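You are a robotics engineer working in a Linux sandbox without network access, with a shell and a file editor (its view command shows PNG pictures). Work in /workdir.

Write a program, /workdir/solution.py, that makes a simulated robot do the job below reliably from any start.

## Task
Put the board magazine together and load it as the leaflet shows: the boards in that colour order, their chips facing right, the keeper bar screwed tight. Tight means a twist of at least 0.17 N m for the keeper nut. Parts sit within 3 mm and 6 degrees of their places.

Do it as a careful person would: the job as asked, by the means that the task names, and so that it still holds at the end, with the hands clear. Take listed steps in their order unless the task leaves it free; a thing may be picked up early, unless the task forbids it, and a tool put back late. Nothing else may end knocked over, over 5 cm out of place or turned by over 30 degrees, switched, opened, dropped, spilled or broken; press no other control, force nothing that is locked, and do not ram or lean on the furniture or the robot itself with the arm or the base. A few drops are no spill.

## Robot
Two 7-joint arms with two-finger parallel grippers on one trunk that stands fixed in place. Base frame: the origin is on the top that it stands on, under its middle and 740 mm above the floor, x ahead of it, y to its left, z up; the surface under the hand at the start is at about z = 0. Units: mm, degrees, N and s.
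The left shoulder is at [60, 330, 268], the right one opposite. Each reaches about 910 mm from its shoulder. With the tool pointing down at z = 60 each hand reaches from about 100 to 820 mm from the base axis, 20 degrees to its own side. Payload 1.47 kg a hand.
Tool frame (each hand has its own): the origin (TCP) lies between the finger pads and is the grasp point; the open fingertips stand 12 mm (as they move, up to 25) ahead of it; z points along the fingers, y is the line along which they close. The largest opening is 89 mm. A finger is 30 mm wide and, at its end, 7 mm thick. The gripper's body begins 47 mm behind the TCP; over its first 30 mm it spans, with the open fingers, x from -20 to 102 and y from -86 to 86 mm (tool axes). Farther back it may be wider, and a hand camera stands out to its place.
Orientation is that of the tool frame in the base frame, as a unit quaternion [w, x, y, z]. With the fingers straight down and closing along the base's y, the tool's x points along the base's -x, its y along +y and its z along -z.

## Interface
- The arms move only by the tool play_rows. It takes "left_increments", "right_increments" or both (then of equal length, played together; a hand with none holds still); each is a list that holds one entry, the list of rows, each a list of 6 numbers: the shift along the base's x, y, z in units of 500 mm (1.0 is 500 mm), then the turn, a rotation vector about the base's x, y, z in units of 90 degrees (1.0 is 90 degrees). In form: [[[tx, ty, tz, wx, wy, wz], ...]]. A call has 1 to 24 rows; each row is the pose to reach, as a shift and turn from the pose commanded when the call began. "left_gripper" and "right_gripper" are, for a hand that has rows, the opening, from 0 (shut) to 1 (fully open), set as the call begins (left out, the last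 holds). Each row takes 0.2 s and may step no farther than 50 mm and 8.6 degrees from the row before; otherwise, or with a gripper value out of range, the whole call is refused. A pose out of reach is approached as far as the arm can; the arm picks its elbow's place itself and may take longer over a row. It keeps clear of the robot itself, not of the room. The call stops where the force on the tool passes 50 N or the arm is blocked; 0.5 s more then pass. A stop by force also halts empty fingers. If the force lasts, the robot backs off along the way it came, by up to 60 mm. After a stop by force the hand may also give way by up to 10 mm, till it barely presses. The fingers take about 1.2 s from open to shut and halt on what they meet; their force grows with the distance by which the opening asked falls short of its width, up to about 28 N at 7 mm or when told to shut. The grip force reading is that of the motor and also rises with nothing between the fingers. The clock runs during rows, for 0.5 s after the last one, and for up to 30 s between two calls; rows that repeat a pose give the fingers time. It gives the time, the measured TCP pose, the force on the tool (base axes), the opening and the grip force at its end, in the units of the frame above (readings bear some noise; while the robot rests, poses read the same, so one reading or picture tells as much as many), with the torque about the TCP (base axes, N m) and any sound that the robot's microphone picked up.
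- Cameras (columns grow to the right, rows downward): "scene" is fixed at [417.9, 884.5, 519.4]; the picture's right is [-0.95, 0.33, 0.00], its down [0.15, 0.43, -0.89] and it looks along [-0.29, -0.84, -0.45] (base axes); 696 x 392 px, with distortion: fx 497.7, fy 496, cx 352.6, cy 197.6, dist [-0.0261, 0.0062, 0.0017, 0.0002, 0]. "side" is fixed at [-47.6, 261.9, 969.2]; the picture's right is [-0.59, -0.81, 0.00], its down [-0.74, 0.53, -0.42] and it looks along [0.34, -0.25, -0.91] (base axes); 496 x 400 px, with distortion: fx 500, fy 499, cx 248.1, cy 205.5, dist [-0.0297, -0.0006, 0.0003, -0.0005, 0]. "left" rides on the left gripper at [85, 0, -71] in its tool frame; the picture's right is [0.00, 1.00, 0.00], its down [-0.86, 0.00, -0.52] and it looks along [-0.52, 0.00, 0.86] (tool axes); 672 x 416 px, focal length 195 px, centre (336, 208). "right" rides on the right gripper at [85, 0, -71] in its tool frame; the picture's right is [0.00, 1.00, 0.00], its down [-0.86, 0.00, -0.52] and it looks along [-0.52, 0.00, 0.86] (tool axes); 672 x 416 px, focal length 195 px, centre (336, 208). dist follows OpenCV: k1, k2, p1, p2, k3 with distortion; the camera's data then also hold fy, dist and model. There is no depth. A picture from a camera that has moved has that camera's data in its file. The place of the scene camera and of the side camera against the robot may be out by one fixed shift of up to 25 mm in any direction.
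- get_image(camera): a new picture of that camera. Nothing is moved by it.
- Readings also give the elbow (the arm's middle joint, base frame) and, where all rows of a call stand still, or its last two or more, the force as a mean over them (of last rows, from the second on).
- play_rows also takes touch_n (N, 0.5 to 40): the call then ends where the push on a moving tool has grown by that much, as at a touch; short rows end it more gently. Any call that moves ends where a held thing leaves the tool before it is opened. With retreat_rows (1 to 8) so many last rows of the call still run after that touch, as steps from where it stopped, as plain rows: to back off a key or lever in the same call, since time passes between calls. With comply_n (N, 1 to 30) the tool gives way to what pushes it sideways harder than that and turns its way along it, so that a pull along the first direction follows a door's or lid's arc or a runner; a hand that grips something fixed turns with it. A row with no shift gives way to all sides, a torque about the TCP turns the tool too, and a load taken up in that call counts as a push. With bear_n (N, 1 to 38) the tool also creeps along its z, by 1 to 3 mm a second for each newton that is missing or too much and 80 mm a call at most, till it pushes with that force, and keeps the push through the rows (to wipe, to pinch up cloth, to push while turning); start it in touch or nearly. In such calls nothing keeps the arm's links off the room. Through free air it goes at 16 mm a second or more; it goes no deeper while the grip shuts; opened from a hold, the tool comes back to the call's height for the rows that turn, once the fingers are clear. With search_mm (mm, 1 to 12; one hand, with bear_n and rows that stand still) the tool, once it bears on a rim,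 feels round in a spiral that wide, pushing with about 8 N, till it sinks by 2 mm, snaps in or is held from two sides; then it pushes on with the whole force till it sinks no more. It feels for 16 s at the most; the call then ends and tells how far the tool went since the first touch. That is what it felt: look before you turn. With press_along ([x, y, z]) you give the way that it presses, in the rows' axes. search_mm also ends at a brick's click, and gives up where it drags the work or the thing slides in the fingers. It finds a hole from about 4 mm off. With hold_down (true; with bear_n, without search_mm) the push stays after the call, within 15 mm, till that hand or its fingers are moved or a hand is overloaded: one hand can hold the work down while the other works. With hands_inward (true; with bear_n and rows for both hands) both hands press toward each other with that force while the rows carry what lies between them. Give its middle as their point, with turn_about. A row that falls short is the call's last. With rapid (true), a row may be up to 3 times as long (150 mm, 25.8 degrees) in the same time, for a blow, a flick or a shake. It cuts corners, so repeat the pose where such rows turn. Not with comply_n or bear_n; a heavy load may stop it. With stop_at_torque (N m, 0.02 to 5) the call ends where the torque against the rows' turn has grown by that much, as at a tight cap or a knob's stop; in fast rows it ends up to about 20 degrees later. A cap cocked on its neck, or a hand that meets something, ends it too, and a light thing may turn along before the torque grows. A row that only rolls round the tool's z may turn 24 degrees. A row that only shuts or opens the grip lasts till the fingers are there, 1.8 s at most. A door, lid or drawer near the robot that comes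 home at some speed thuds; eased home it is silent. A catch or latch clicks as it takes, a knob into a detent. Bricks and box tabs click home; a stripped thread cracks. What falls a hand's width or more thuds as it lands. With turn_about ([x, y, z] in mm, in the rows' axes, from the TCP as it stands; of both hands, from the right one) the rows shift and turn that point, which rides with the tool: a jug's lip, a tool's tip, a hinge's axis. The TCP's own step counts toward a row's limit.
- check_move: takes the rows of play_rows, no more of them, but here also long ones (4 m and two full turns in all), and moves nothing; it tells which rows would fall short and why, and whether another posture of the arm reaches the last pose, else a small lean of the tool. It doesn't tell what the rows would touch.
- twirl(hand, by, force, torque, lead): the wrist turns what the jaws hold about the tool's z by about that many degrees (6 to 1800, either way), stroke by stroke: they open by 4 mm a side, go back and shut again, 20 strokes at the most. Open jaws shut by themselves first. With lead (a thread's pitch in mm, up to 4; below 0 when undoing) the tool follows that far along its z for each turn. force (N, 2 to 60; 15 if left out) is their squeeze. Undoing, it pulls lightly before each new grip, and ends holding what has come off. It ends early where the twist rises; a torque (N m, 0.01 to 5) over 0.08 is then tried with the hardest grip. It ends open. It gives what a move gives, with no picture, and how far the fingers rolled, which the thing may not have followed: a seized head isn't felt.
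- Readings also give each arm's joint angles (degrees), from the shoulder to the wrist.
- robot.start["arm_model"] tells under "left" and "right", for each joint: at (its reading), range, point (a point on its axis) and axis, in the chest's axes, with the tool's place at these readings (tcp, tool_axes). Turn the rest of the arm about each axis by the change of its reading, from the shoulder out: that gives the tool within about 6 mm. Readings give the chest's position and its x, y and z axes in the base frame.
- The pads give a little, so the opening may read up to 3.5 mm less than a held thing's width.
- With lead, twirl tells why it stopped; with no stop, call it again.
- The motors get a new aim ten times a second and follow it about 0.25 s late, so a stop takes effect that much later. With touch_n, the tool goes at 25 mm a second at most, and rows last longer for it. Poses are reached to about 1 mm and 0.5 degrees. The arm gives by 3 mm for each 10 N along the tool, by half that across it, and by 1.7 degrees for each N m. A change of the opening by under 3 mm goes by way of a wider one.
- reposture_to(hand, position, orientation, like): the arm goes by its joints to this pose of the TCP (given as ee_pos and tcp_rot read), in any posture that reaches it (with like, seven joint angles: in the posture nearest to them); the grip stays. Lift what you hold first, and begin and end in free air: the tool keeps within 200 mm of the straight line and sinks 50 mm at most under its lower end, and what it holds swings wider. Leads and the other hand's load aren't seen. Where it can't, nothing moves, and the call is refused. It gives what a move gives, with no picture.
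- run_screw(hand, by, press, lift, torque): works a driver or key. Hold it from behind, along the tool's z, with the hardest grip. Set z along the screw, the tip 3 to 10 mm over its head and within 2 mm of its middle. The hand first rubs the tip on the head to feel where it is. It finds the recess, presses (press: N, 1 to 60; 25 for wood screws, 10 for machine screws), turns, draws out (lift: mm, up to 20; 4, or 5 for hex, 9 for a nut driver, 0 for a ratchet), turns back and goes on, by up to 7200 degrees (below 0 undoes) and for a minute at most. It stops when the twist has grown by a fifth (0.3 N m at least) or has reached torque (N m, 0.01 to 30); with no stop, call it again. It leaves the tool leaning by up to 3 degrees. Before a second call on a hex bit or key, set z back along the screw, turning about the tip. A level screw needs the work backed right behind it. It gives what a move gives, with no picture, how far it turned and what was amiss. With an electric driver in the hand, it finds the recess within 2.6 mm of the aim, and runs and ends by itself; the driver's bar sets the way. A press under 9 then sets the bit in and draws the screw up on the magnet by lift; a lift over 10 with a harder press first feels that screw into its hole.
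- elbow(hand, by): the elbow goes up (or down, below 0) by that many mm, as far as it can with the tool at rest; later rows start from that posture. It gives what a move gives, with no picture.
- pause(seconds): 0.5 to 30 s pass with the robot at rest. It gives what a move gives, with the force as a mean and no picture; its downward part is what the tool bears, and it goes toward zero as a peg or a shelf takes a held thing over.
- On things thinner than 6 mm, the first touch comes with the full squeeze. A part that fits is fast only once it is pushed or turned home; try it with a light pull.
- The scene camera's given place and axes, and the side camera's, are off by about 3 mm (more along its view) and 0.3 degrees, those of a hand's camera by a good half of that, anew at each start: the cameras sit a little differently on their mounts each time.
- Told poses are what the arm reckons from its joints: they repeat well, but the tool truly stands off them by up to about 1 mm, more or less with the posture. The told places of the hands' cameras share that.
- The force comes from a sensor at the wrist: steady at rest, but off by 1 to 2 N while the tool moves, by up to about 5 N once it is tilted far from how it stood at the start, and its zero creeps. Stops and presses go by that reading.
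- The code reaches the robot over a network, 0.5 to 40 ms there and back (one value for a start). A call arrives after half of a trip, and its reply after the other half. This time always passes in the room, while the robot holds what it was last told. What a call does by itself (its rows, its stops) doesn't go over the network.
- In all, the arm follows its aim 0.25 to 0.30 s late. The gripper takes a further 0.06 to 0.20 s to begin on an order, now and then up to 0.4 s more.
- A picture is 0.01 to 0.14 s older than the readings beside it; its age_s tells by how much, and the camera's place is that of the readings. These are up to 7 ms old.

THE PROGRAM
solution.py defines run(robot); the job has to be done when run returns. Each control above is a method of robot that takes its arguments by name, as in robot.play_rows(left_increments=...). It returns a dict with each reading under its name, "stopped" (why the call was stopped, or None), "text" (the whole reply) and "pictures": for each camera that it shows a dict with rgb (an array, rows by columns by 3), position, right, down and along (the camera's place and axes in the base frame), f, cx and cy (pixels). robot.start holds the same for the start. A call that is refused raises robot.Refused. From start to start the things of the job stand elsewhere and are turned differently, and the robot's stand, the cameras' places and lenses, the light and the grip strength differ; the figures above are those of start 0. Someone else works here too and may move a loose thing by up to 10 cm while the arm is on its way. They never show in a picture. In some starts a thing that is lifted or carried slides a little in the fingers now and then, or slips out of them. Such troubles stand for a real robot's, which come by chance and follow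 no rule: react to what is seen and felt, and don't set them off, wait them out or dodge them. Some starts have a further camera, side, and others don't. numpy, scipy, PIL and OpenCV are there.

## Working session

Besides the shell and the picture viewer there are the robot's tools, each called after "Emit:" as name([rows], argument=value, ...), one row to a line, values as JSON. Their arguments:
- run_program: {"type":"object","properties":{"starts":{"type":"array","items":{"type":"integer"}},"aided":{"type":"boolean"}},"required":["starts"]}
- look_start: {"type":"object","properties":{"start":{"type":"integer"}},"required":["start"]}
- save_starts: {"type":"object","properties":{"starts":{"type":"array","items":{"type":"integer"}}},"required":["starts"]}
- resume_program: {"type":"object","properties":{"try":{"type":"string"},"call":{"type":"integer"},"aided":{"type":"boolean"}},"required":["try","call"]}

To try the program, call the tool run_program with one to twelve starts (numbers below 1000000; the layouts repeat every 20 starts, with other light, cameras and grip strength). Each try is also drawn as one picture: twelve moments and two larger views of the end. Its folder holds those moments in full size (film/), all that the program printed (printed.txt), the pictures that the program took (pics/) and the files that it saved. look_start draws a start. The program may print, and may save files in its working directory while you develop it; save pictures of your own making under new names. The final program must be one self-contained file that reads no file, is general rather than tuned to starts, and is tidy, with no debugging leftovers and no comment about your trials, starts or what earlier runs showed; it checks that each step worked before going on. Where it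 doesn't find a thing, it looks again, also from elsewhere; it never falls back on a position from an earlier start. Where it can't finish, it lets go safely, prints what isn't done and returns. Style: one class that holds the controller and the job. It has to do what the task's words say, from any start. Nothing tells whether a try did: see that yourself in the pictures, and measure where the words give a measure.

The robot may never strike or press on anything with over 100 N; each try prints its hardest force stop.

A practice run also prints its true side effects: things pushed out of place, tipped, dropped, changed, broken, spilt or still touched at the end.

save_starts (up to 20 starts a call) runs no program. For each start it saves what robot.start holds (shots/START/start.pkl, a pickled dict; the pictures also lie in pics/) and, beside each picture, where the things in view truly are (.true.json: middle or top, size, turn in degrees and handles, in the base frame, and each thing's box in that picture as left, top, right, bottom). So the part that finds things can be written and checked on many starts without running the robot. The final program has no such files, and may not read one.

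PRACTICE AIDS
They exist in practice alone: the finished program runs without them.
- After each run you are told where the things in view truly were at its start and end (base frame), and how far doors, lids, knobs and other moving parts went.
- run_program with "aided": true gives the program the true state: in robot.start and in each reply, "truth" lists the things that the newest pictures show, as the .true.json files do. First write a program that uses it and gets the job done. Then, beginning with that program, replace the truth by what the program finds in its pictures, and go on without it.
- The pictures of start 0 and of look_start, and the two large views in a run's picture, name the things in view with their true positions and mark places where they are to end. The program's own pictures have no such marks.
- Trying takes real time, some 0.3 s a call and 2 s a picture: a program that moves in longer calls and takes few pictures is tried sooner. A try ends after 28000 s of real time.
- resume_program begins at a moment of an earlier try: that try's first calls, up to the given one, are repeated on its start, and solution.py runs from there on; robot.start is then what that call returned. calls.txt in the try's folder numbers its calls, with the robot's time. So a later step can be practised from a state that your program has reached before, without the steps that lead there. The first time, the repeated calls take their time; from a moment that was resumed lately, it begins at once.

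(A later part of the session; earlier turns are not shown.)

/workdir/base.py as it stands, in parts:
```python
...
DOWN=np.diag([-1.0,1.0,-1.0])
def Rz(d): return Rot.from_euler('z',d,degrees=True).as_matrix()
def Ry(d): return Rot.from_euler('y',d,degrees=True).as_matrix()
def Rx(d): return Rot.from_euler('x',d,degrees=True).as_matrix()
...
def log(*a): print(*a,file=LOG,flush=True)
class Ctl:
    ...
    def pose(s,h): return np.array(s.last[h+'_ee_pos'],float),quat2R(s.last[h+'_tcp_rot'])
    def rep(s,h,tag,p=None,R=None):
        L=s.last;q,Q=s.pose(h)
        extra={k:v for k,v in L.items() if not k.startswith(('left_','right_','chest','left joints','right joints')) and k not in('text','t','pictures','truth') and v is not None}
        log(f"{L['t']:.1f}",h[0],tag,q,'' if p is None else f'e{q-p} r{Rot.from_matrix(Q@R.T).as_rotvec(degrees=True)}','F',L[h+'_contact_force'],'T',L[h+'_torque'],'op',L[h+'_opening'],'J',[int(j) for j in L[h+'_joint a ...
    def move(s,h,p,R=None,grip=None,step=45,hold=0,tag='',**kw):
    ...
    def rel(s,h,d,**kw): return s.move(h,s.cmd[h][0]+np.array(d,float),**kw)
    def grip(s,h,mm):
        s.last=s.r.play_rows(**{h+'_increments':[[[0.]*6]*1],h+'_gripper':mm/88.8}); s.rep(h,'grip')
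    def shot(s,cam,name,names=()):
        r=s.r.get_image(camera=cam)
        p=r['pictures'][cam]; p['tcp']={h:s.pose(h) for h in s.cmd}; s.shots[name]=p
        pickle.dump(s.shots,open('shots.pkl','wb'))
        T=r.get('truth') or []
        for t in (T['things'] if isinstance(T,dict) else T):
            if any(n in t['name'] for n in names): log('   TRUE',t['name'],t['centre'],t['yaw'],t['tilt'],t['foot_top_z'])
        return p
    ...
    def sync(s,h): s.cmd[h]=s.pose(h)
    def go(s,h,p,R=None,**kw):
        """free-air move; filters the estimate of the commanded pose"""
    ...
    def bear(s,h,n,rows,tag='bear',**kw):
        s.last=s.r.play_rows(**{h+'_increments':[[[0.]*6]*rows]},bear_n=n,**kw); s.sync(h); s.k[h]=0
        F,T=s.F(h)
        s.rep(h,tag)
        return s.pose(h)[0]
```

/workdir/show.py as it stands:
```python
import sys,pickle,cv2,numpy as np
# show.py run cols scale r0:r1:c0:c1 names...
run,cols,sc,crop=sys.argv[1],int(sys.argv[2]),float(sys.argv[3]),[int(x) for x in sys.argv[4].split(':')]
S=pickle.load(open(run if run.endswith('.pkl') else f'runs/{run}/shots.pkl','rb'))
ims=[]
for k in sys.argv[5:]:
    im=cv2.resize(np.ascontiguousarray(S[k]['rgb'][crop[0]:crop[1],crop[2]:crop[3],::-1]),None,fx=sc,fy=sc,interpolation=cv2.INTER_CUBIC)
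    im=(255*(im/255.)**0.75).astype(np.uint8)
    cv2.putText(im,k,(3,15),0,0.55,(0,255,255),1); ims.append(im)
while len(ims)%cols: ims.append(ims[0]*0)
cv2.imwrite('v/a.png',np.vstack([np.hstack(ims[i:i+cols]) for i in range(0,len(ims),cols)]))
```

View /workdir/v/a.png

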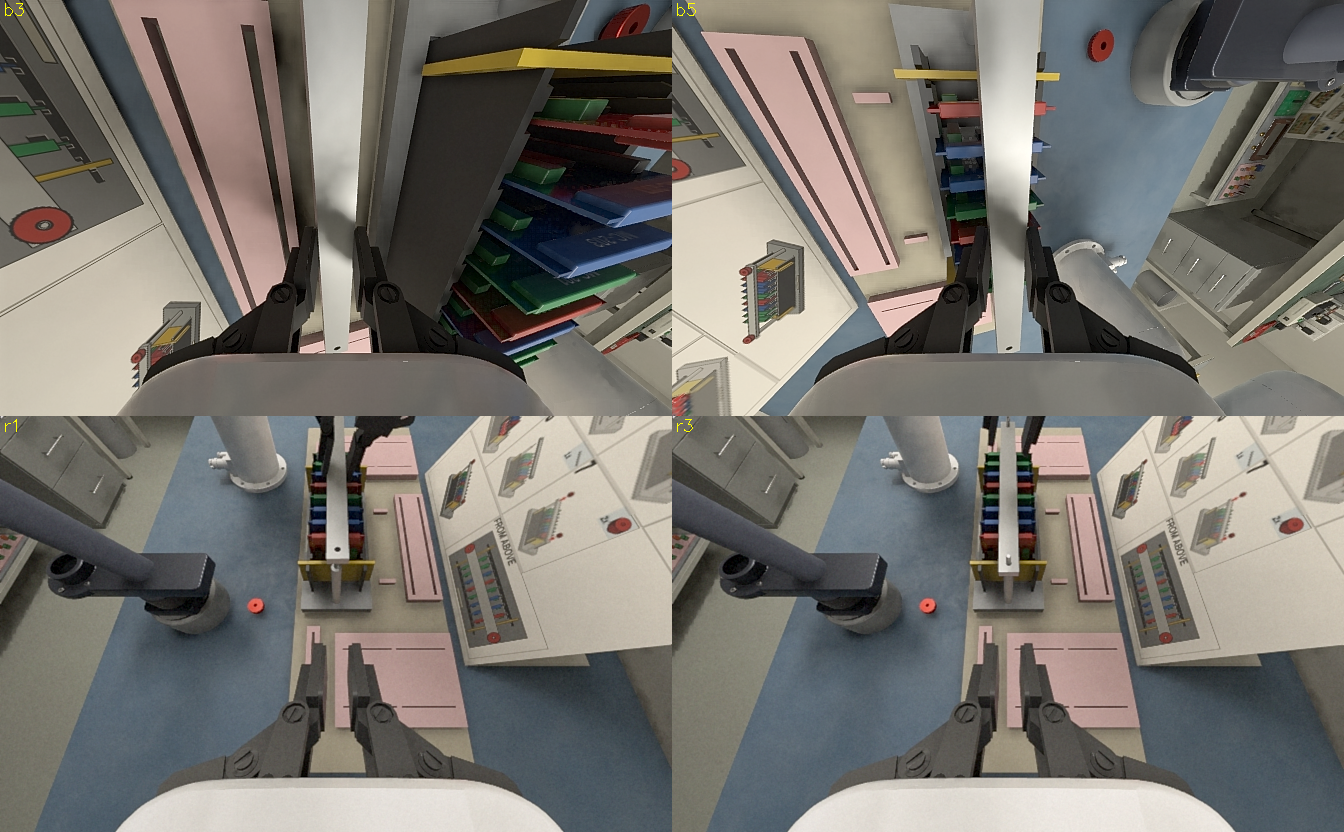

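```bash
cd /workdir
cat > job.py <<'EOF'
def run(robot):
    c=Ctl(robot)
    O=np.array([234,121,0.])
    h='left';R=Rz(90)@DOWN
    N=['nut']
    c.go(h,O+[88,0,200],R)
    th=15;Rt=Ry(th)@R; z=Rt[:,2]
    G=O+[88,0,20]-21*z
    c.go(h,G-110*z,Rt,grip=27/88.8)
    c.go(h,G-25*z,Rt)
    c.move(h,G,Rt,touch_n=5,hold=1)
    c.grip(h,0)
    c.go(h,G-140*z,Rt)
    P=O+[0,0,121]-21*z
    c.go(h,P+[0,0,45],Rt)
    c.go(h,P+[0,0,23],Rt)
    for i in range(3):
        q=c.bear(h,6,12,press_along=[0,0,-1])
        if q[2]<P[2]+6: break
        q=c.bear(h,10,2,tag='search',search_mm=3,press_along=[0,0,-1])
    c.grip(h,30); c.go(h,c.pose(h)[0]+[0,0,60])
    # nut 1
    Rn=Rz(135)@Ry(-15)@DOWN; z=Rn[:,2]; log(Rn)
    n=np.array([100,-4,7.])
    G=n-Rn@[0,0,21]+[0,0,3]
    c.go(h,G-170*z,Rn,grip=40/88.8); c.shot(h,'n0',N)
    c.go(h,G-40*z,Rn); c.shot(h,'n1')
    c.move(h,G,Rn,touch_n=5,hold=1); c.grip(h,0); c.shot(h,'n2',N); g=c.pose(h)[0]
    c.go(h,G-170*z,Rn); c.shot(h,'n3',N)
    S=O+[0,-123.5,136.5+7]+g-n
    c.go(h,S+[0,0,30],Rn);c.go('right',O+[0,-300,170],Rx(60)@Rz(-90)@DOWN); c.go(h,S+[0,0,5],Rn);c.shot(h,'n4',N); c.shot('right','r0')
    q=c.bear(h,4,8,press_along=[0,0,-1]); log(q-S); c.shot(h,'n5',N); c.shot('right','r1')
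    c.grip(h,36); c.shot(h,'n6',N); c.shot('right','r2')
    c.go(h,c.pose(h)[0]+[0,0,30]);c.shot(h,'n7',N)
    R=Rz(135)@DOWN
    c.go('right',O+[0,-380,190])
    c.go(h,O+[0,-123.5,190],R)
    c.go(h,O+[0,-123.5,q[2]-S[2]+136.5+24+3],R); c.shot('right','r3')
    for i in range(4):
        c.last=robot.twirl(hand=h,by=720,force=15,torque=0.25,lead=2); c.sync(h); c.rep(h,'twirl'); log(c.last['text'][:600]); c.shot(h,f't{i}',N); c.shot('right',f'rt{i}')
        if c.last['stopped']: break
    c.go(h,c.pose(h)[0]+[0,0,50]); c.shot(h,'end',N)
EOF
cat base.py job.py > solution.py
```

```text
(no output)
```

Emit:
resume_program(try="007_start0", call=207, aided=true)

```text
start 0: the program ran to its end; ended at 698 s after 51 calls; force stops 0; side effects: none; picture: runs/010_start0/film.png
truly, at the start (base frame, mm): grooved wall middle [394.0, 120.0, 44.0], turned -90.0 degrees; grooved wall middle [366.0, 120.0, 44.0], turned 90.0 degrees; green finished board middle [360.0, 396.0, 52.0], turned 0.0 degrees; green finished board middle [280.0, -84.0, 52.0], turned 0.0 degrees; blue finished board middle [360.0, -164.0, 52.0], turned 0.0 degrees; red finished board middle [280.0, 316.0, 52.0], turned 0.0 degrees; green finished board middle [280.0, -164.0, 52.0], turned 0.0 degrees; blue finished board middle [280.0, 396.0, 52.0], turned 0.0 degrees; blue finished board middle [360.0, 316.0, 52.0], turned 0.0 degrees; red finished board middle [360.0, -84.0, 52.0], turned 0.0 degrees; end plate middle [198.0, 345.0, 30.0], turned -90.0 degrees; end plate middle [198.0, -105.0, 30.0], turned -90.0 degrees; keeper bar middle [322.0, 120.0, 20.0], turned -90.0 degrees; keeper nut middle [55.0, 450.0, 7.0], turned 145.0 degrees; keeper nut middle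 [100.0, -4.0, 7.0], turned 68.0 degrees; board magazine leaflet middle [528.0, 108.0, 133.0], turned -90.0 degrees
truly, at the end (base frame, mm): grooved wall middle [271.0, 121.0, 50.0], turned -90.0 degrees; grooved wall middle [197.0, 121.0, 50.0], turned 90.0 degrees; green finished board middle [235.0, 108.0, 72.0], turned 0.0 degrees; green finished board middle [234.0, 196.0, 72.0], turned 0.0 degrees; blue finished board middle [234.0, 152.0, 72.0], turned 0.0 degrees; red finished board middle [234.0, 42.0, 72.0], turned 0.0 degrees; green finished board middle [234.0, 174.0, 72.0], turned 0.0 degrees; blue finished board middle [235.0, 86.0, 72.0], turned 0.0 degrees; blue finished board middle [234.0, 64.0, 72.0], turned 0.0 degrees; red finished board middle [234.0, 130.0, 72.0], turned 0.0 degrees; end plate middle [234.0, 216.0, 64.0], turned 0.0 degrees; end plate middle [234.0, 26.0, 64.0], turned 0.0 degrees; keeper bar middle [234.0, 121.0, 121.0], turned -90.0 degrees; keeper nut middle [55.0, 450.0, 7.0], turned 145.0 degrees; keeper nut middle [234.0, -3.0, 132.0], turned 40.0 degrees; magazine base middle [234.0, 121.0, 72.0], turned -90.0 degrees
```

```bash
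cd /workdir && tail -n +11 runs/010_start0/log.txt | cut -c1-700 | grep -v '55.0, 450' && python3 show.py 010_start0 2 1 0:416:0:672 n2 n5 r1 r2 t0 rt0
```

```text
509.0 l  [239.5 120.7 202.9] e[ 0.3  0.  -2.2] r[-0.06  0.08  0.17] F [0.0, -0.1, -0.8] T [0.02, 0.04, -0.01] op 30.4 J [58, -29, -15, 146, 3, 72, -45] 
[[ 0.68 -0.71 -0.18]
 [-0.68 -0.71  0.18]
 [-0.26  0.   -0.97]]
511.0 l  [134.2 -39.1 194.1] e[-0.76 -0.14 -0.39] r[-0.01  0.07 -0.31] F [0.0, 0.0, -0.5] T [0.01, 0.02, 0.0] op 40.4 J [62, -5, 11, 127, 8, 71, 24] 
   TRUE keeper nut [100.0, -4.0, 7.0] 68.0 0 [0.0, 14.0]
512.4 l  [111.3 -15.5  69.1] e[ 0.14 -0.34  0.18] r[-0.17  0.12  0.18] F [0.0, -0.2, -0.7] T [0.05, 0.02, -0.01] op 40.4 J [63, 2, 13, 141, 10, 48, 25] 
514.8 l  [103.5  -6.9  30.7] e[-0.34  0.94  0.42] r[-0.22  0.02  0.07] F [0.1, -0.1, -0.5] T [0.04, 0.03, -0.01] op 40.4 J [63, 7, 14, 144, 10, 41, 25] 
516.1 l grip [104.7  -7.1  30.8]  F [0.0, -0.1, -0.7] T [0.03, 0.01, 0.0] op 23.6 J [63, 7, 14, 144, 9, 41, 25] 
   TRUE keeper nut [100.0, -3.0, 7.0] 64.0 0 [0.0, 14.0]
517.7 l  [135.1 -39.  195.5] e[ 0.14 -0.04  1.01] r[-0.17  0.12  0.18] F [0.0, 0.0, -1.0] T [0.03, 0.03, 0.0] op 23.6 J [60, -5, 13, 127, 9, 71, 24] 
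   TRUE keeper nut [130.0, -35.0, 172.0] 64.0 0 [165.0, 179.0]
519.1 l  [239.2  -5.2 197.6] e[0.5 0.4 0.3] r[-0.17  0.12  0.18] F [-0.1, -0.1, -1.0] T [0.04, 0.01, -0.01] op 23.6 J [52, -3, 6, 124, 4, 73, 12] 
523.4 r  [ 234.1 -178.2  170.5] e[0.1 0.8 0.5] r[-0.02 -0.11  0.03] F [-0.6, -0.2, 0.6] T [-0.06, -0.04, -0.06] op 12.8 J [29, -102, -97, 181, -45, 70, -62] 
524.4 l  [238.7  -5.6 172.2] e[ 0.   0.  -0.1] r[-0.17  0.12  0.18] F [-0.1, -0.2, -0.8] T [0.06, 0.02, 0.0] op 23.6 J [52, -1, 7, 126, 4, 69, 12] 
   TRUE keeper nut [234.0, -1.0, 148.0] 64.0 0 [141.0, 155.0]
526.6 l bear [238.8  -6.9 161.6]  F [-0.3, -0.1, 7.1] T [0.07, 0.11, -0.01] op 23.6 J [52, -1, 7, 127, 4, 67, 12] 
[ 0.1 -1.3 -5.7]
   TRUE keeper nut [234.0, -3.0, 138.0] 64.0 0 [131.0, 145.0]
528.2 l grip [238.8  -6.8 161.6]  F [0.0, -0.1, -0.8] T [0.05, 0.03, 0.0] op 36.0 J [52, -1, 7, 127, 4, 67, 12] 
   TRUE keeper nut [234.0, -3.0, 138.0] 64.0 0 [131.0, 145.0]
529.2 l  [238.8  -5.3 188. ] e[ 0.   1.5 -3.6] r[ 0.42 -0.17 -0.05] F [0.0, -0.2, -0.6] T [0.06, 0.02, -0.01] op 36.0 J [52, -3, 7, 125, 4, 72, 12] 
   TRUE keeper nut [234.0, -3.0, 138.0] 64.0 0 [131.0, 145.0]
530.4 r  [ 234.4 -259.7  190.4] e[ 0.4 -0.7  0.4] r[-0.08 -0.15 -0.02] F [-0.9, -0.5, 1.2] T [-0.12, -0.07, -0.12] op 12.8 J [24, -99, -82, 170, -26, 82, -73] 
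531.6 l  [233.8  -2.1 189.5] e[-0.2  0.4 -0.5] r[-0.06  0.15 -0.54] F [0.1, -0.4, -0.5] T [0.07, 0.02, -0.01] op 36.0 J [53, -15, 8, 139, 3, 55, 14] 
532.5 l  [233.6  -2.6 157.2] e[-0.4 -0.1 -0.6] r[-0.11  0.04 -0.03] F [-0.1, -0.4, -0.5] T [0.06, 0.0, 0.0] op 36.0 J [52, -12, 9, 142, 2, 49, 15] 
574.0 l twirl [233.3  -1.4 155.5]  F [0.2, -0.3, -0.7] T [0.06, 0.03, 0.0] op 36.0 J [58, -12, 3, 142, 1, 49, -163] {'fingers rolled': 720.0, 'strokes': 5}
t: 574.0
left_ee_pos: [233.3, -1.4, 155.5]
left_tcp_rot: [-0.003, 0.383, 0.924, -0.001]
left_contact_force: [0.2, -0.3, -0.7]
left_mean force: [0.03, -0.65, -0.75]
left_torque: [0.06, 0.03, 0.0]
left_opening: 36.0
left_finger_force: 0.1
left_joint angles: [58.8, -12.5, 3.3, 142.9, 1.4, 49.9, -163.8]
left_elbow: [50.9, 339.0, 564.9]
right_ee_pos: [234.5, -259.5, 190.3]
right_tcp_rot: [-0.352, 0.612, 0.613, 0.354]
right_contact_force: [-0.6, -0.3, 1.0]
right_mean force: [-0.68, -0.25, 0.98]
right_torque: [-0.09, -0.03, -0.08]
right_opening: 12.8
right_finger_force: 0.0
right_joint angles: [24.3,
   TRUE keeper nut [234.0, -3.0, 136.0] 64.0 0 [129.0, 143.0]
632.7 l twirl [233.9  -2.1 153.6]  F [0.2, -0.1, -0.5] T [0.02, 0.03, 0.01] op 36.9 J [33, -14, 28, 143, 9, 49, 9] {'fingers rolled': 720.0, 'strokes': 6}
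t: 632.7
left_ee_pos: [233.9, -2.1, 153.6]
left_tcp_rot: [0.006, 0.924, -0.384, 0.002]
left_contact_force: [0.2, -0.1, -0.5]
left_mean force: [0.17, -0.09, -0.63]
left_torque: [0.02, 0.03, 0.01]
left_opening: 36.9
left_finger_force: 0.2
left_joint angles: [33.2, -14.5, 28.6, 143.5, 9.5, 49.0, 9.7]
left_elbow: [22.0, 325.0, 563.2]
right_ee_pos: [234.5, -259.6, 190.3]
right_tcp_rot: [-0.352, 0.612, 0.613, 0.354]
right_contact_force: [-0.8, -0.7, 1.1]
right_mean force: [-0.82, -0.43, 1.11]
right_torque: [-0.09, -0.04, -0.11]
right_opening: 12.8
right_finger_force: 0.1
right_joint angles: [24.3, -
   TRUE keeper nut [234.0, -3.0, 134.0] 64.0 0 [127.0, 141.0]
683.5 l twirl [233.3  -1.4 150.7]  F [0.1, -0.4, -0.5] T [0.06, 0.01, 0.02] op 36.9 J [32, -14, 29, 144, 10, 47, 9] {'fingers rolled': 720.0, 'strokes': 6}
t: 683.5
left_ee_pos: [233.3, -1.4, 150.7]
left_tcp_rot: [0.01, 0.924, -0.383, 0.006]
left_contact_force: [0.1, -0.4, -0.5]
left_mean force: [0.09, -0.38, -0.47]
left_torque: [0.06, 0.01, 0.02]
left_opening: 36.9
left_finger_force: 0.2
left_joint angles: [32.8, -14.9, 29.0, 144.5, 10.4, 47.7, 9.1]
left_elbow: [20.1, 325.0, 562.9]
right_ee_pos: [234.5, -259.6, 190.3]
right_tcp_rot: [-0.352, 0.612, 0.613, 0.354]
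right_contact_force: [-1.3, -0.6, 1.2]
right_mean force: [-1.05, -0.6, 1.27]
right_torque: [-0.11, -0.09, -0.16]
right_opening: 12.8
right_finger_force: 0.0
right_joint angles: [24.3, -9
   TRUE keeper nut [234.0, -3.0, 132.0] 64.0 0 [125.0, 139.0]
696.3 l twirl [233.5  -1.6 150.6]  F [0.1, -0.4, -0.4] T [0.05, 0.01, 0.02] op 35.6 J [35, -14, 26, 144, 9, 47, -12] {'stopped': 'the twist at the wrist rose to the torque asked for', 'fingers rolled': 10.0, 'strokes': 2}
t: 696.3
left_ee_pos: [233.5, -1.6, 150.6]
left_tcp_rot: [0.01, 0.831, -0.556, 0.009]
left_contact_force: [0.1, -0.4, -0.4]
left_mean force: [0.19, -0.43, -0.48]
left_torque: [0.05, 0.01, 0.02]
left_opening: 35.6
left_finger_force: 0.0
left_joint angles: [35.9, -14.5, 26.0, 144.6, 9.3, 47.4, -12.7]
left_elbow: [24.1, 328.0, 564.0]
right_ee_pos: [234.5, -259.5, 190.3]
right_tcp_rot: [-0.352, 0.612, 0.613, 0.354]
right_contact_force: [-0.7, -0.4, 1.0]
right_mean force: [-0.67, -0.34, 1.16]
right_torque: [-0.09, -0.04, -0.08]
right_opening: 12.8
right_finger_force: 0.1
right_joint angles: [24.3, 
   TRUE keeper nut [234.0, -3.0, 132.0] 40.0 0 [125.0, 139.0]
697.5 l  [233.2  -1.5 200.3] e[-0.3  0.1 -0.3] r[ 0.1  -0.06  0.  ] F [0.1, -0.3, -0.6] T [0.05, 0.02, 0.01] op 35.6 J [36, -19, 24, 139, 10, 56, -13] 
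   TRUE keeper nut [234.0, -3.0, 132.0] 40.0 0 [125.0, 139.0]
```

View /workdir/v/a.png

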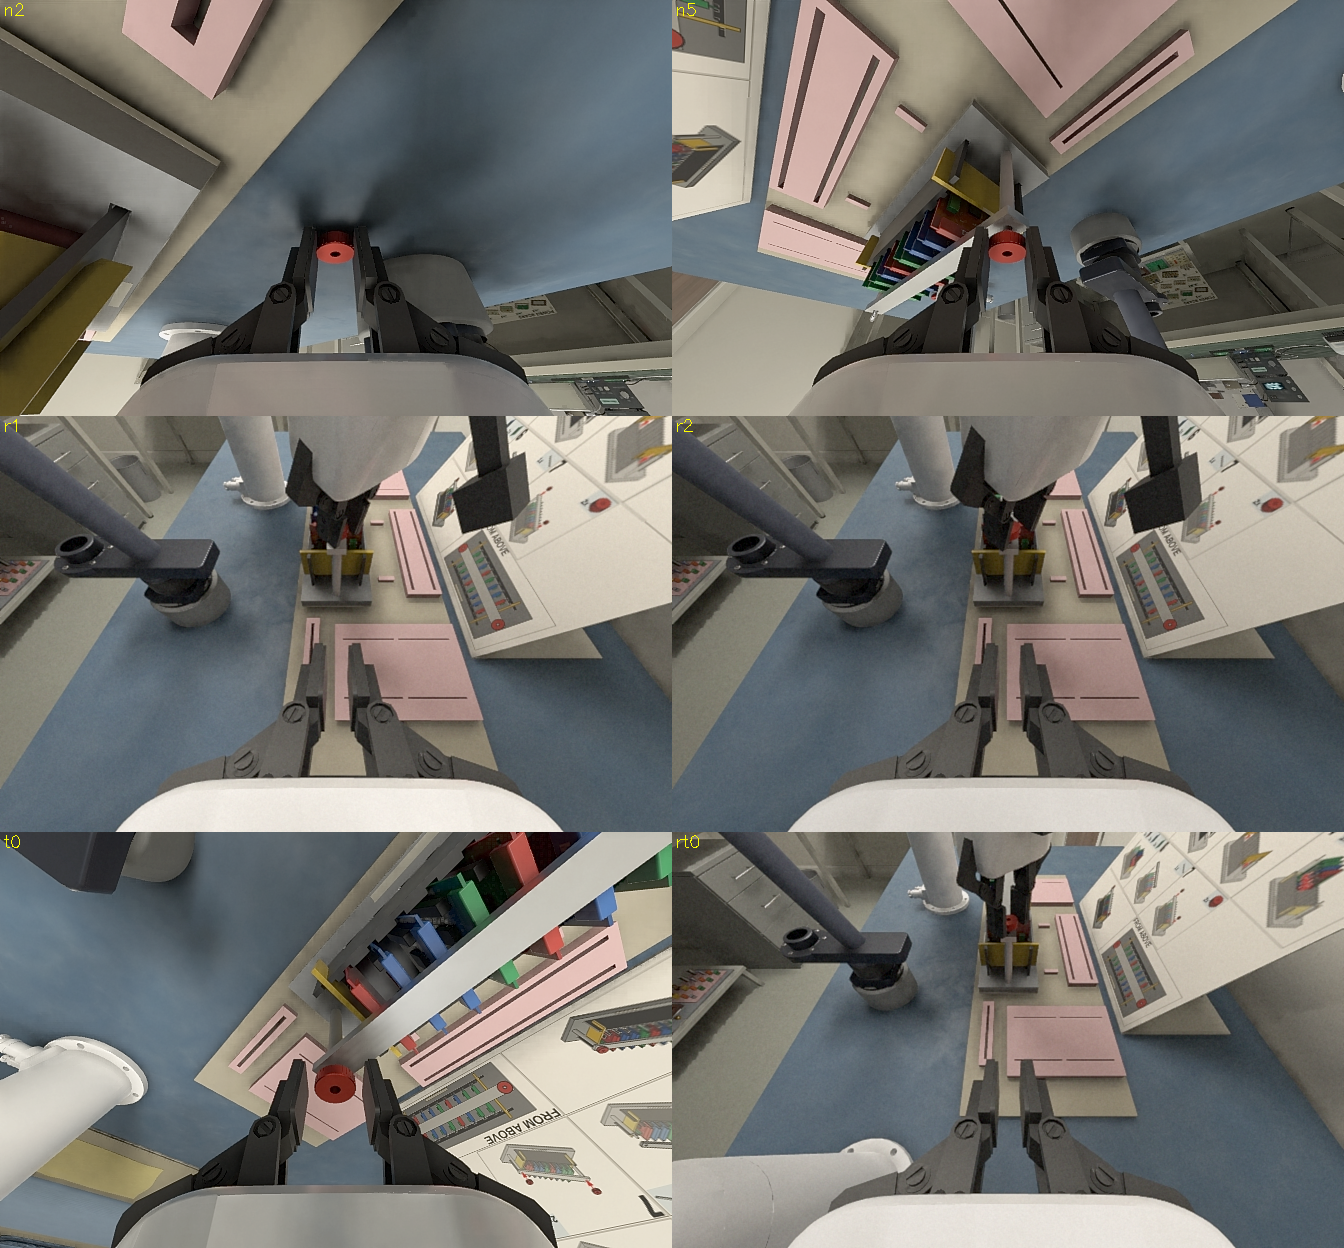

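```bash
cd /workdir
cat > job.py <<'EOF'
def run(robot):
    c=Ctl(robot)
    def things(r):
        T=r.get('truth') or []
        return T['things'] if isinstance(T,dict) else T
    bar=[t for t in things(robot.start) if t['name']=='keeper bar'][0]['centre']
    nuts=[t['centre'] for t in things(robot.start) if t['name']=='keeper nut']
    O=np.array([bar[0]-88,bar[1],0.])
    park={'left':[300,520,330],'right':[300,-450,330]}
    def see(h,name,kind):
        r=robot.get_image(camera=h); p=r['pictures'][h]; p['tcp']={h:c.pose(h) for h in c.cmd}; p['truth']=things(r); c.shots[name]=p
        q,Q=c.pose(h)
        T=sorted([t for t in things(r) if kind in t['name'] and 'kit' not in t['name'] and 'leaf' not in t['name']],key=lambda t:np.linalg.norm(np.array(t['centre'])-q-Q[:,2]*40))
        if T: t=T[0]; log('HELD',name,t['name'],'tool',Q.T@(np.array(t['centre'])-q),'kit',np.array(t['centre'])-O,t['yaw'],t['tilt'],'op',c.last[h+'_opening'])
        else: log('HELD',name,'none')
    def lost(h):
        if c.last[h+'_opening']<1.5:
            log('LOST'); robot.pause(seconds=1); c.go(h,c.pose(h)[0]+[0,0,60]); c.shot(h,f'lost{len(c.shots)}',['board','wall','plate','bar']); return True
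    def insert(h,P,R,entry,name,kind):
        c.go(h,P+[0,0,entry+12],R); see(h,name+'a',kind)
        if lost(h): return
        c.go(h,P+[0,0,entry+3],R)
        kw={'press_along':[0,0,-1]} if R[2,2]>-0.999 else {}
        for i in range(3):
            q=c.bear(h,6,min(24,int((c.pose(h)[0][2]-P[2])/2.8)+4),**kw)
            F,Tq=c.F(h)
            log('   left',q-P)
            if q[2]<P[2]+(5 if kind=='bar' else 1.5): break
            if F[2]<3: continue
            q=c.bear(h,10,2,tag='search',search_mm=3,**kw)
            log('   left',q-P)
        see(h,name+'b',kind)
    def reach(h,poses):
        p0,R0=c.cmd[h]
        rows=[[float(x) for x in list((np.array(P)-p0)/500)+list(Rot.from_matrix(R@R0.T).as_rotvec(degrees=True)/90)] for P,R in poses]
        t=robot.check_move(**{h+'_increments':[rows]})['text']; log(h,t)
        return 'fall short' not in t
    def raise_park(h):
        p=c.pose(h)[0]; c.go(h,[p[0],p[1],max(p[2],230)]); c.go(h,park[h],DOWN)
    try:
        c.go('right',park['right'],DOWN)
        h='left';R=Rz(90)@DOWN
        for s,xh in ((-1,131),(1,161)):
            c.go(h,O+[xh-s,0,150],R,grip=20/88.8)
            c.go(h,O+[xh-s,0,97]); see(h,f'wall{s}pre','wall')
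            c.rel(h,[s,0,0],grip=11/88.8,hold=2)
            c.rel(h,[0,0,-17],touch_n=5,hold=1)
            c.grip(h,0); g=c.pose(h)[0]; see(h,f'wall{s}g','wall')
            c.rel(h,[0,0,60],step=20)
            if lost(h): continue
            c.go(h,O+[s*36.8,0,140])
            insert(h,np.array([O[0]+s*36.8,g[1],g[2]+6]),R,14,f'wall{s}','wall')
            c.grip(h,16)
            c.go(h,c.pose(h)[0]+[0,0,70])
        raise_park(h)
        for s in (-1,1):
            d=-14.5*s; done=False
            for tilt in (0,10,20):
                for h in ('right','left'):
                    sg=1 if h=='right' else -1
                    Rt=Rx(sg*tilt)@Rz(-90*sg)@DOWN
                    G=O+[-36,s*225+d,42]-24.5*Rt[:,2]
                    if reach(h,[(G+[0,0,150],Rt),(G,Rt)]): done=True;break
                if done: break
            c.go(h,G+[0,0,150],Rt,grip=16/88.8)
            c.go(h,G+[0,0,20],Rt); see(h,f'plate{s}pre','plate')
            c.move(h,G,touch_n=5,hold=1)
            c.grip(h,0); g=c.pose(h)[0]; see(h,f'plate{s}g','plate')
            c.rel(h,[0,0,40],step=20)
            c.go(h,G+[0,0,150],Rt)
            if not lost(h):
                Q=Rz(90*sg); R=Q@Rt
                P=O+[0,s*95.5,34]+Q@(g-O-[-36,s*225,0])
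                c.go(h,[P[0],P[1],215],R)
                insert(h,P,R,44,f'plate{s}','plate')
                c.grip(h,12)
            raise_park(h)
        src=[(46,200,'green'),(126,200,'green'),(46,280,'blue'),(126,280,'red'),(46,-200,'green'),(126,-200,'blue'),(46,-280,'blue'),(126,-280,'red')]
        for i,(x,y,col) in enumerate(src):
            h='left' if y>0 else 'right'
            if i==4: raise_park('left')
            c.go(h,O+[x,y,200],DOWN,grip=26/88.8)
            c.go(h,O+[x,y,135],DOWN); see(h,f'board{i}pre','board')
            c.move(h,O+[x,y,109],touch_n=5,hold=1)
            c.grip(h,0); g=c.pose(h)[0]; see(h,f'board{i}g','board')
            c.rel(h,[0,0,30],step=20)
            c.go(h,O+[x,y,235],DOWN)
            if lost(h): continue
            P=np.array([g[0]-x,O[1]+77-22*i,g[2]+20])
            c.go(h,[P[0],P[1],235],DOWN)
            insert(h,P,DOWN,58,f'board{i}','board')
            c.grip(h,13)
            c.go(h,c.pose(h)[0]+[0,0,70])
        raise_park('right')
        h='left';Rt=Ry(15)@Rz(90)@DOWN; z=Rt[:,2]
        G=O+[88,0,20]-21*z
        c.go(h,G-190*z,Rt,grip=27/88.8)
        c.go(h,G-25*z,Rt); see(h,'barpre','bar')
        c.move(h,G,Rt,touch_n=5,hold=1)
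        c.grip(h,0); see(h,'barg','bar')
        c.go(h,G-140*z,Rt)
        if not lost(h):
            P=O+[0,0,121]-21*z
            c.go(h,P+[0,0,45],Rt)
            insert(h,P,Rt,20,'bar','bar')
            c.grip(h,30)
        raise_park(h)
    finally:
        pickle.dump(c.shots,open('shots.pkl','wb'))
EOF
cat base.py job.py > solution.py
```

```text
(no output)
```

Emit:
run_program(starts=[1,2,3,4], aided=true)

```text
start 1: the program ran to its end; ended at 648 s after 250 calls; force stops 0; side effects: none; picture: runs/011_start1/film.png
truly, at the start (base frame, mm): grooved wall middle [394.0, 120.0, 44.0], turned -90.0 degrees; grooved wall middle [366.0, 120.0, 44.0], turned 90.0 degrees; green finished board middle [360.0, 396.0, 52.0], turned 0.0 degrees; green finished board middle [280.0, -84.0, 52.0], turned 0.0 degrees; blue finished board middle [360.0, -164.0, 52.0], turned 0.0 degrees; red finished board middle [280.0, 316.0, 52.0], turned 0.0 degrees; green finished board middle [280.0, -164.0, 52.0], turned 0.0 degrees; blue finished board middle [280.0, 396.0, 52.0], turned 0.0 degrees; blue finished board middle [360.0, 316.0, 52.0], turned 0.0 degrees; red finished board middle [360.0, -84.0, 52.0], turned 0.0 degrees; end plate middle [198.0, 345.0, 30.0], turned -90.0 degrees; end plate middle [198.0, -105.0, 30.0], turned -90.0 degrees; keeper bar middle [322.0, 120.0, 20.0], turned -90.0 degrees; keeper nut middle [34.0, 207.0, 7.0], turned -114.0 degrees; keeper nut middle [152.0, -248.0, 7.0], turned 1.0 degrees; board magazine leaflet middle [539.0, 98.0, 133.0], turned -87.0 degrees
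truly, at the end (base frame, mm): grooved wall middle [272.0, 120.0, 50.0], turned -90.0 degrees; grooved wall middle [198.0, 120.0, 50.0], turned 90.0 degrees; green finished board middle [224.0, 126.0, 90.0], turned -69.0 degrees; green finished board middle [223.0, 101.0, 59.0], turned 180.0 degrees; blue finished board middle [361.0, -158.0, 52.0], turned 0.0 degrees; red finished board middle [235.0, 195.0, 72.0], turned 0.0 degrees; green finished board middle [242.0, 47.0, 90.0], turned -15.0 degrees; blue finished board middle [242.0, 73.0, 54.0], turned 180.0 degrees; blue finished board middle [235.0, 174.0, 72.0], turned 0.0 degrees; red finished board middle [95.0, -2.0, 5.0], turned 159.0 degrees; end plate middle [235.0, 215.0, 64.0], turned 0.0 degrees; end plate middle [235.0, 25.0, 64.0], turned 0.0 degrees; keeper bar middle [236.0, 120.0, 121.0], turned -90.0 degrees; keeper nut middle [34.0, 207.0, 7.0], turned -114.0 degrees; keeper nut middle [152.0, -248.0, 7.0], turned 1.0 degrees; duster middle [132.0, -677.0, 1.0], its own corners [[18.0, -566.0, 1.0], [20.0, -784.0, 1.0], [240.0, -783.0, 1.0], [238.0, -565.0, 1.0]], 100% lying open

start 2: the program ran to its end; ended at 642 s after 254 calls; force stops 0; side effects: none; picture: runs/011_start2/film.png
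truly, at the start (base frame, mm): grooved wall middle [394.0, 70.0, 44.0], turned -90.0 degrees; grooved wall middle [366.0, 70.0, 44.0], turned 90.0 degrees; green finished board middle [360.0, 346.0, 52.0], turned 0.0 degrees; green finished board middle [280.0, -134.0, 52.0], turned 0.0 degrees; blue finished board middle [360.0, -214.0, 52.0], turned 0.0 degrees; red finished board middle [280.0, 266.0, 52.0], turned 0.0 degrees; green finished board middle [280.0, -214.0, 52.0], turned 0.0 degrees; blue finished board middle [280.0, 346.0, 52.0], turned 0.0 degrees; blue finished board middle [360.0, 266.0, 52.0], turned 0.0 degrees; red finished board middle [360.0, -134.0, 52.0], turned 0.0 degrees; end plate middle [198.0, 295.0, 30.0], turned -90.0 degrees; end plate middle [198.0, -155.0, 30.0], turned -90.0 degrees; keeper bar middle [322.0, 70.0, 20.0], turned -90.0 degrees; keeper nut middle [463.0, 398.0, 7.0], turned 125.0 degrees; keeper nut middle [396.0, -268.0, 15.0], turned -56.0 degrees; board magazine leaflet middle [550.0, 98.0, 133.0], turned -93.0 degrees
truly, at the end (base frame, mm): grooved wall middle [271.0, 71.0, 50.0], turned -90.0 degrees; grooved wall middle [197.0, 71.0, 50.0], turned 90.0 degrees; green finished board middle [233.0, 81.0, 72.0], turned 0.0 degrees; green finished board middle [228.0, 52.0, 104.0], turned -25.0 degrees; blue finished board middle [230.0, -23.0, 100.0], turned -48.0 degrees; red finished board middle [233.0, 146.0, 72.0], turned 0.0 degrees; green finished board middle [234.0, 15.0, 72.0], turned 0.0 degrees; blue finished board middle [233.0, 102.0, 72.0], turned 0.0 degrees; blue finished board middle [233.0, 124.0, 72.0], turned 0.0 degrees; red finished board middle [233.0, 36.0, 72.0], turned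 0.0 degrees; end plate middle [234.0, 166.0, 64.0], turned 0.0 degrees; end plate middle [233.0, -24.0, 64.0], turned 0.0 degrees; keeper bar middle [339.0, 126.0, 24.0], turned -70.0 degrees; keeper nut middle [463.0, 398.0, 7.0], turned 125.0 degrees; keeper nut middle [396.0, -267.0, 15.0], turned -56.0 degrees

start 3: the program ran to its end; ended at 745 s after 259 calls; force stops 0; side effects: none; picture: runs/011_start3/film.png
truly, at the start (base frame, mm): grooved wall middle [394.0, 20.0, 44.0], turned -90.0 degrees; grooved wall middle [366.0, 20.0, 44.0], turned 90.0 degrees; green finished board middle [360.0, 296.0, 52.0], turned 0.0 degrees; green finished board middle [280.0, -184.0, 52.0], turned 0.0 degrees; blue finished board middle [360.0, -264.0, 52.0], turned 0.0 degrees; red finished board middle [280.0, 216.0, 52.0], turned 0.0 degrees; green finished board middle [280.0, -264.0, 52.0], turned 0.0 degrees; blue finished board middle [280.0, 296.0, 52.0], turned 0.0 degrees; blue finished board middle [360.0, 216.0, 52.0], turned 0.0 degrees; red finished board middle [360.0, -184.0, 52.0], turned 0.0 degrees; end plate middle [198.0, 245.0, 30.0], turned -90.0 degrees; end plate middle [198.0, -205.0, 30.0], turned -90.0 degrees; keeper bar middle [322.0, 20.0, 20.0], turned -90.0 degrees; keeper nut middle [346.0, 349.0, 15.0], turned -52.0 degrees; keeper nut middle [459.0, -249.0, 7.0], turned -135.0 degrees; board magazine leaflet middle [564.0, 51.0, 133.0], turned -89.0 degrees
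truly, at the end (base frame, mm): grooved wall middle [272.0, 20.0, 50.0], turned -90.0 degrees; grooved wall middle [198.0, 20.0, 50.0], turned 90.0 degrees; green finished board middle [223.0, 23.0, 94.0], turned 77.0 degrees; green finished board middle [224.0, -1.0, 94.0], turned 87.0 degrees; blue finished board middle [231.0, -74.0, 101.0], turned -48.0 degrees; red finished board middle [219.0, 62.0, 62.0], turned -91.0 degrees; green finished board middle [235.0, -37.0, 72.0], turned 0.0 degrees; blue finished board middle [243.0, 92.0, 89.0], turned 9.0 degrees; blue finished board middle [241.0, 47.0, 53.0], turned 180.0 degrees; red finished board middle [358.0, -214.0, 25.0], turned 0.0 degrees; end plate middle [234.0, 115.0, 64.0], turned 0.0 degrees; end plate middle [234.0, -75.0, 64.0], turned 0.0 degrees; keeper bar middle [242.0, 20.0, 136.0], turned -87.0 degrees; keeper nut middle [347.0, 349.0, 15.0], turned -52.0 degrees; keeper nut middle [459.0, -249.0, 7.0], turned -135.0 degrees

start 4: the program ran to its end; ended at 707 s after 256 calls; force stops 0; side effects: none; picture: runs/011_start4/film.png
truly, at the start (base frame, mm): grooved wall middle [394.0, 120.0, 44.0], turned -90.0 degrees; grooved wall middle [366.0, 120.0, 44.0], turned 90.0 degrees; green finished board middle [360.0, 396.0, 52.0], turned 0.0 degrees; green finished board middle [280.0, -84.0, 52.0], turned 0.0 degrees; blue finished board middle [360.0, -164.0, 52.0], turned 0.0 degrees; red finished board middle [280.0, 316.0, 52.0], turned 0.0 degrees; green finished board middle [280.0, -164.0, 52.0], turned 0.0 degrees; blue finished board middle [280.0, 396.0, 52.0], turned 0.0 degrees; blue finished board middle [360.0, 316.0, 52.0], turned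 0.0 degrees; red finished board middle [360.0, -84.0, 52.0], turned 0.0 degrees; end plate middle [198.0, 345.0, 30.0], turned -90.0 degrees; end plate middle [198.0, -105.0, 30.0], turned -90.0 degrees; keeper bar middle [322.0, 120.0, 20.0], turned -90.0 degrees; keeper nut middle [164.0, 488.0, 10.0], turned 6.0 degrees; keeper nut middle [70.0, -218.0, 7.0], turned -98.0 degrees; board magazine leaflet middle [542.0, 133.0, 133.0], turned -94.0 degrees
truly, at the end (base frame, mm): grooved wall middle [272.0, 120.0, 53.0], turned -90.0 degrees; grooved wall middle [196.0, 120.0, 52.0], turned 90.0 degrees; green finished board middle [230.0, 107.0, 63.0], turned -164.0 degrees; green finished board middle [235.0, 84.0, 65.0], turned 90.0 degrees; blue finished board middle [233.0, 41.0, 72.0], turned 0.0 degrees; red finished board middle [234.0, 150.0, 53.0], turned -90.0 degrees; green finished board middle [236.0, 94.0, 97.0], turned -16.0 degrees; blue finished board middle [219.0, 243.0, 72.0], turned -22.0 degrees; blue finished board middle [261.0, 184.0, 84.0], turned 6.0 degrees; red finished board middle [252.0, 183.0, 88.0], turned 15.0 degrees; end plate middle [198.0, 344.0, 35.0], turned -90.0 degrees; end plate middle [198.0, -104.0, 30.0], turned -90.0 degrees; keeper bar middle [234.0, 120.0, 121.0], turned -90.0 degrees; keeper nut middle [164.0, 489.0, 10.0], turned 6.0 degrees; keeper nut middle [70.0, -218.0, 7.0], turned -98.0 degrees; duster middle [132.0, -677.0, 1.0], its own corners [[18.0, -566.0, 1.0], [20.0, -784.0, 1.0], [240.0, -783.0, 1.0], [238.0, -565.0, 1.0]], 100% lying open
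```

```bash
cd /workdir && ls runs
```

```text
002_start0
003_start0
004_start0
005_start0
006_start0
007_start0
008_start0
009_start0
010_start0
011_start1
011_start2
011_start3
011_start4
```

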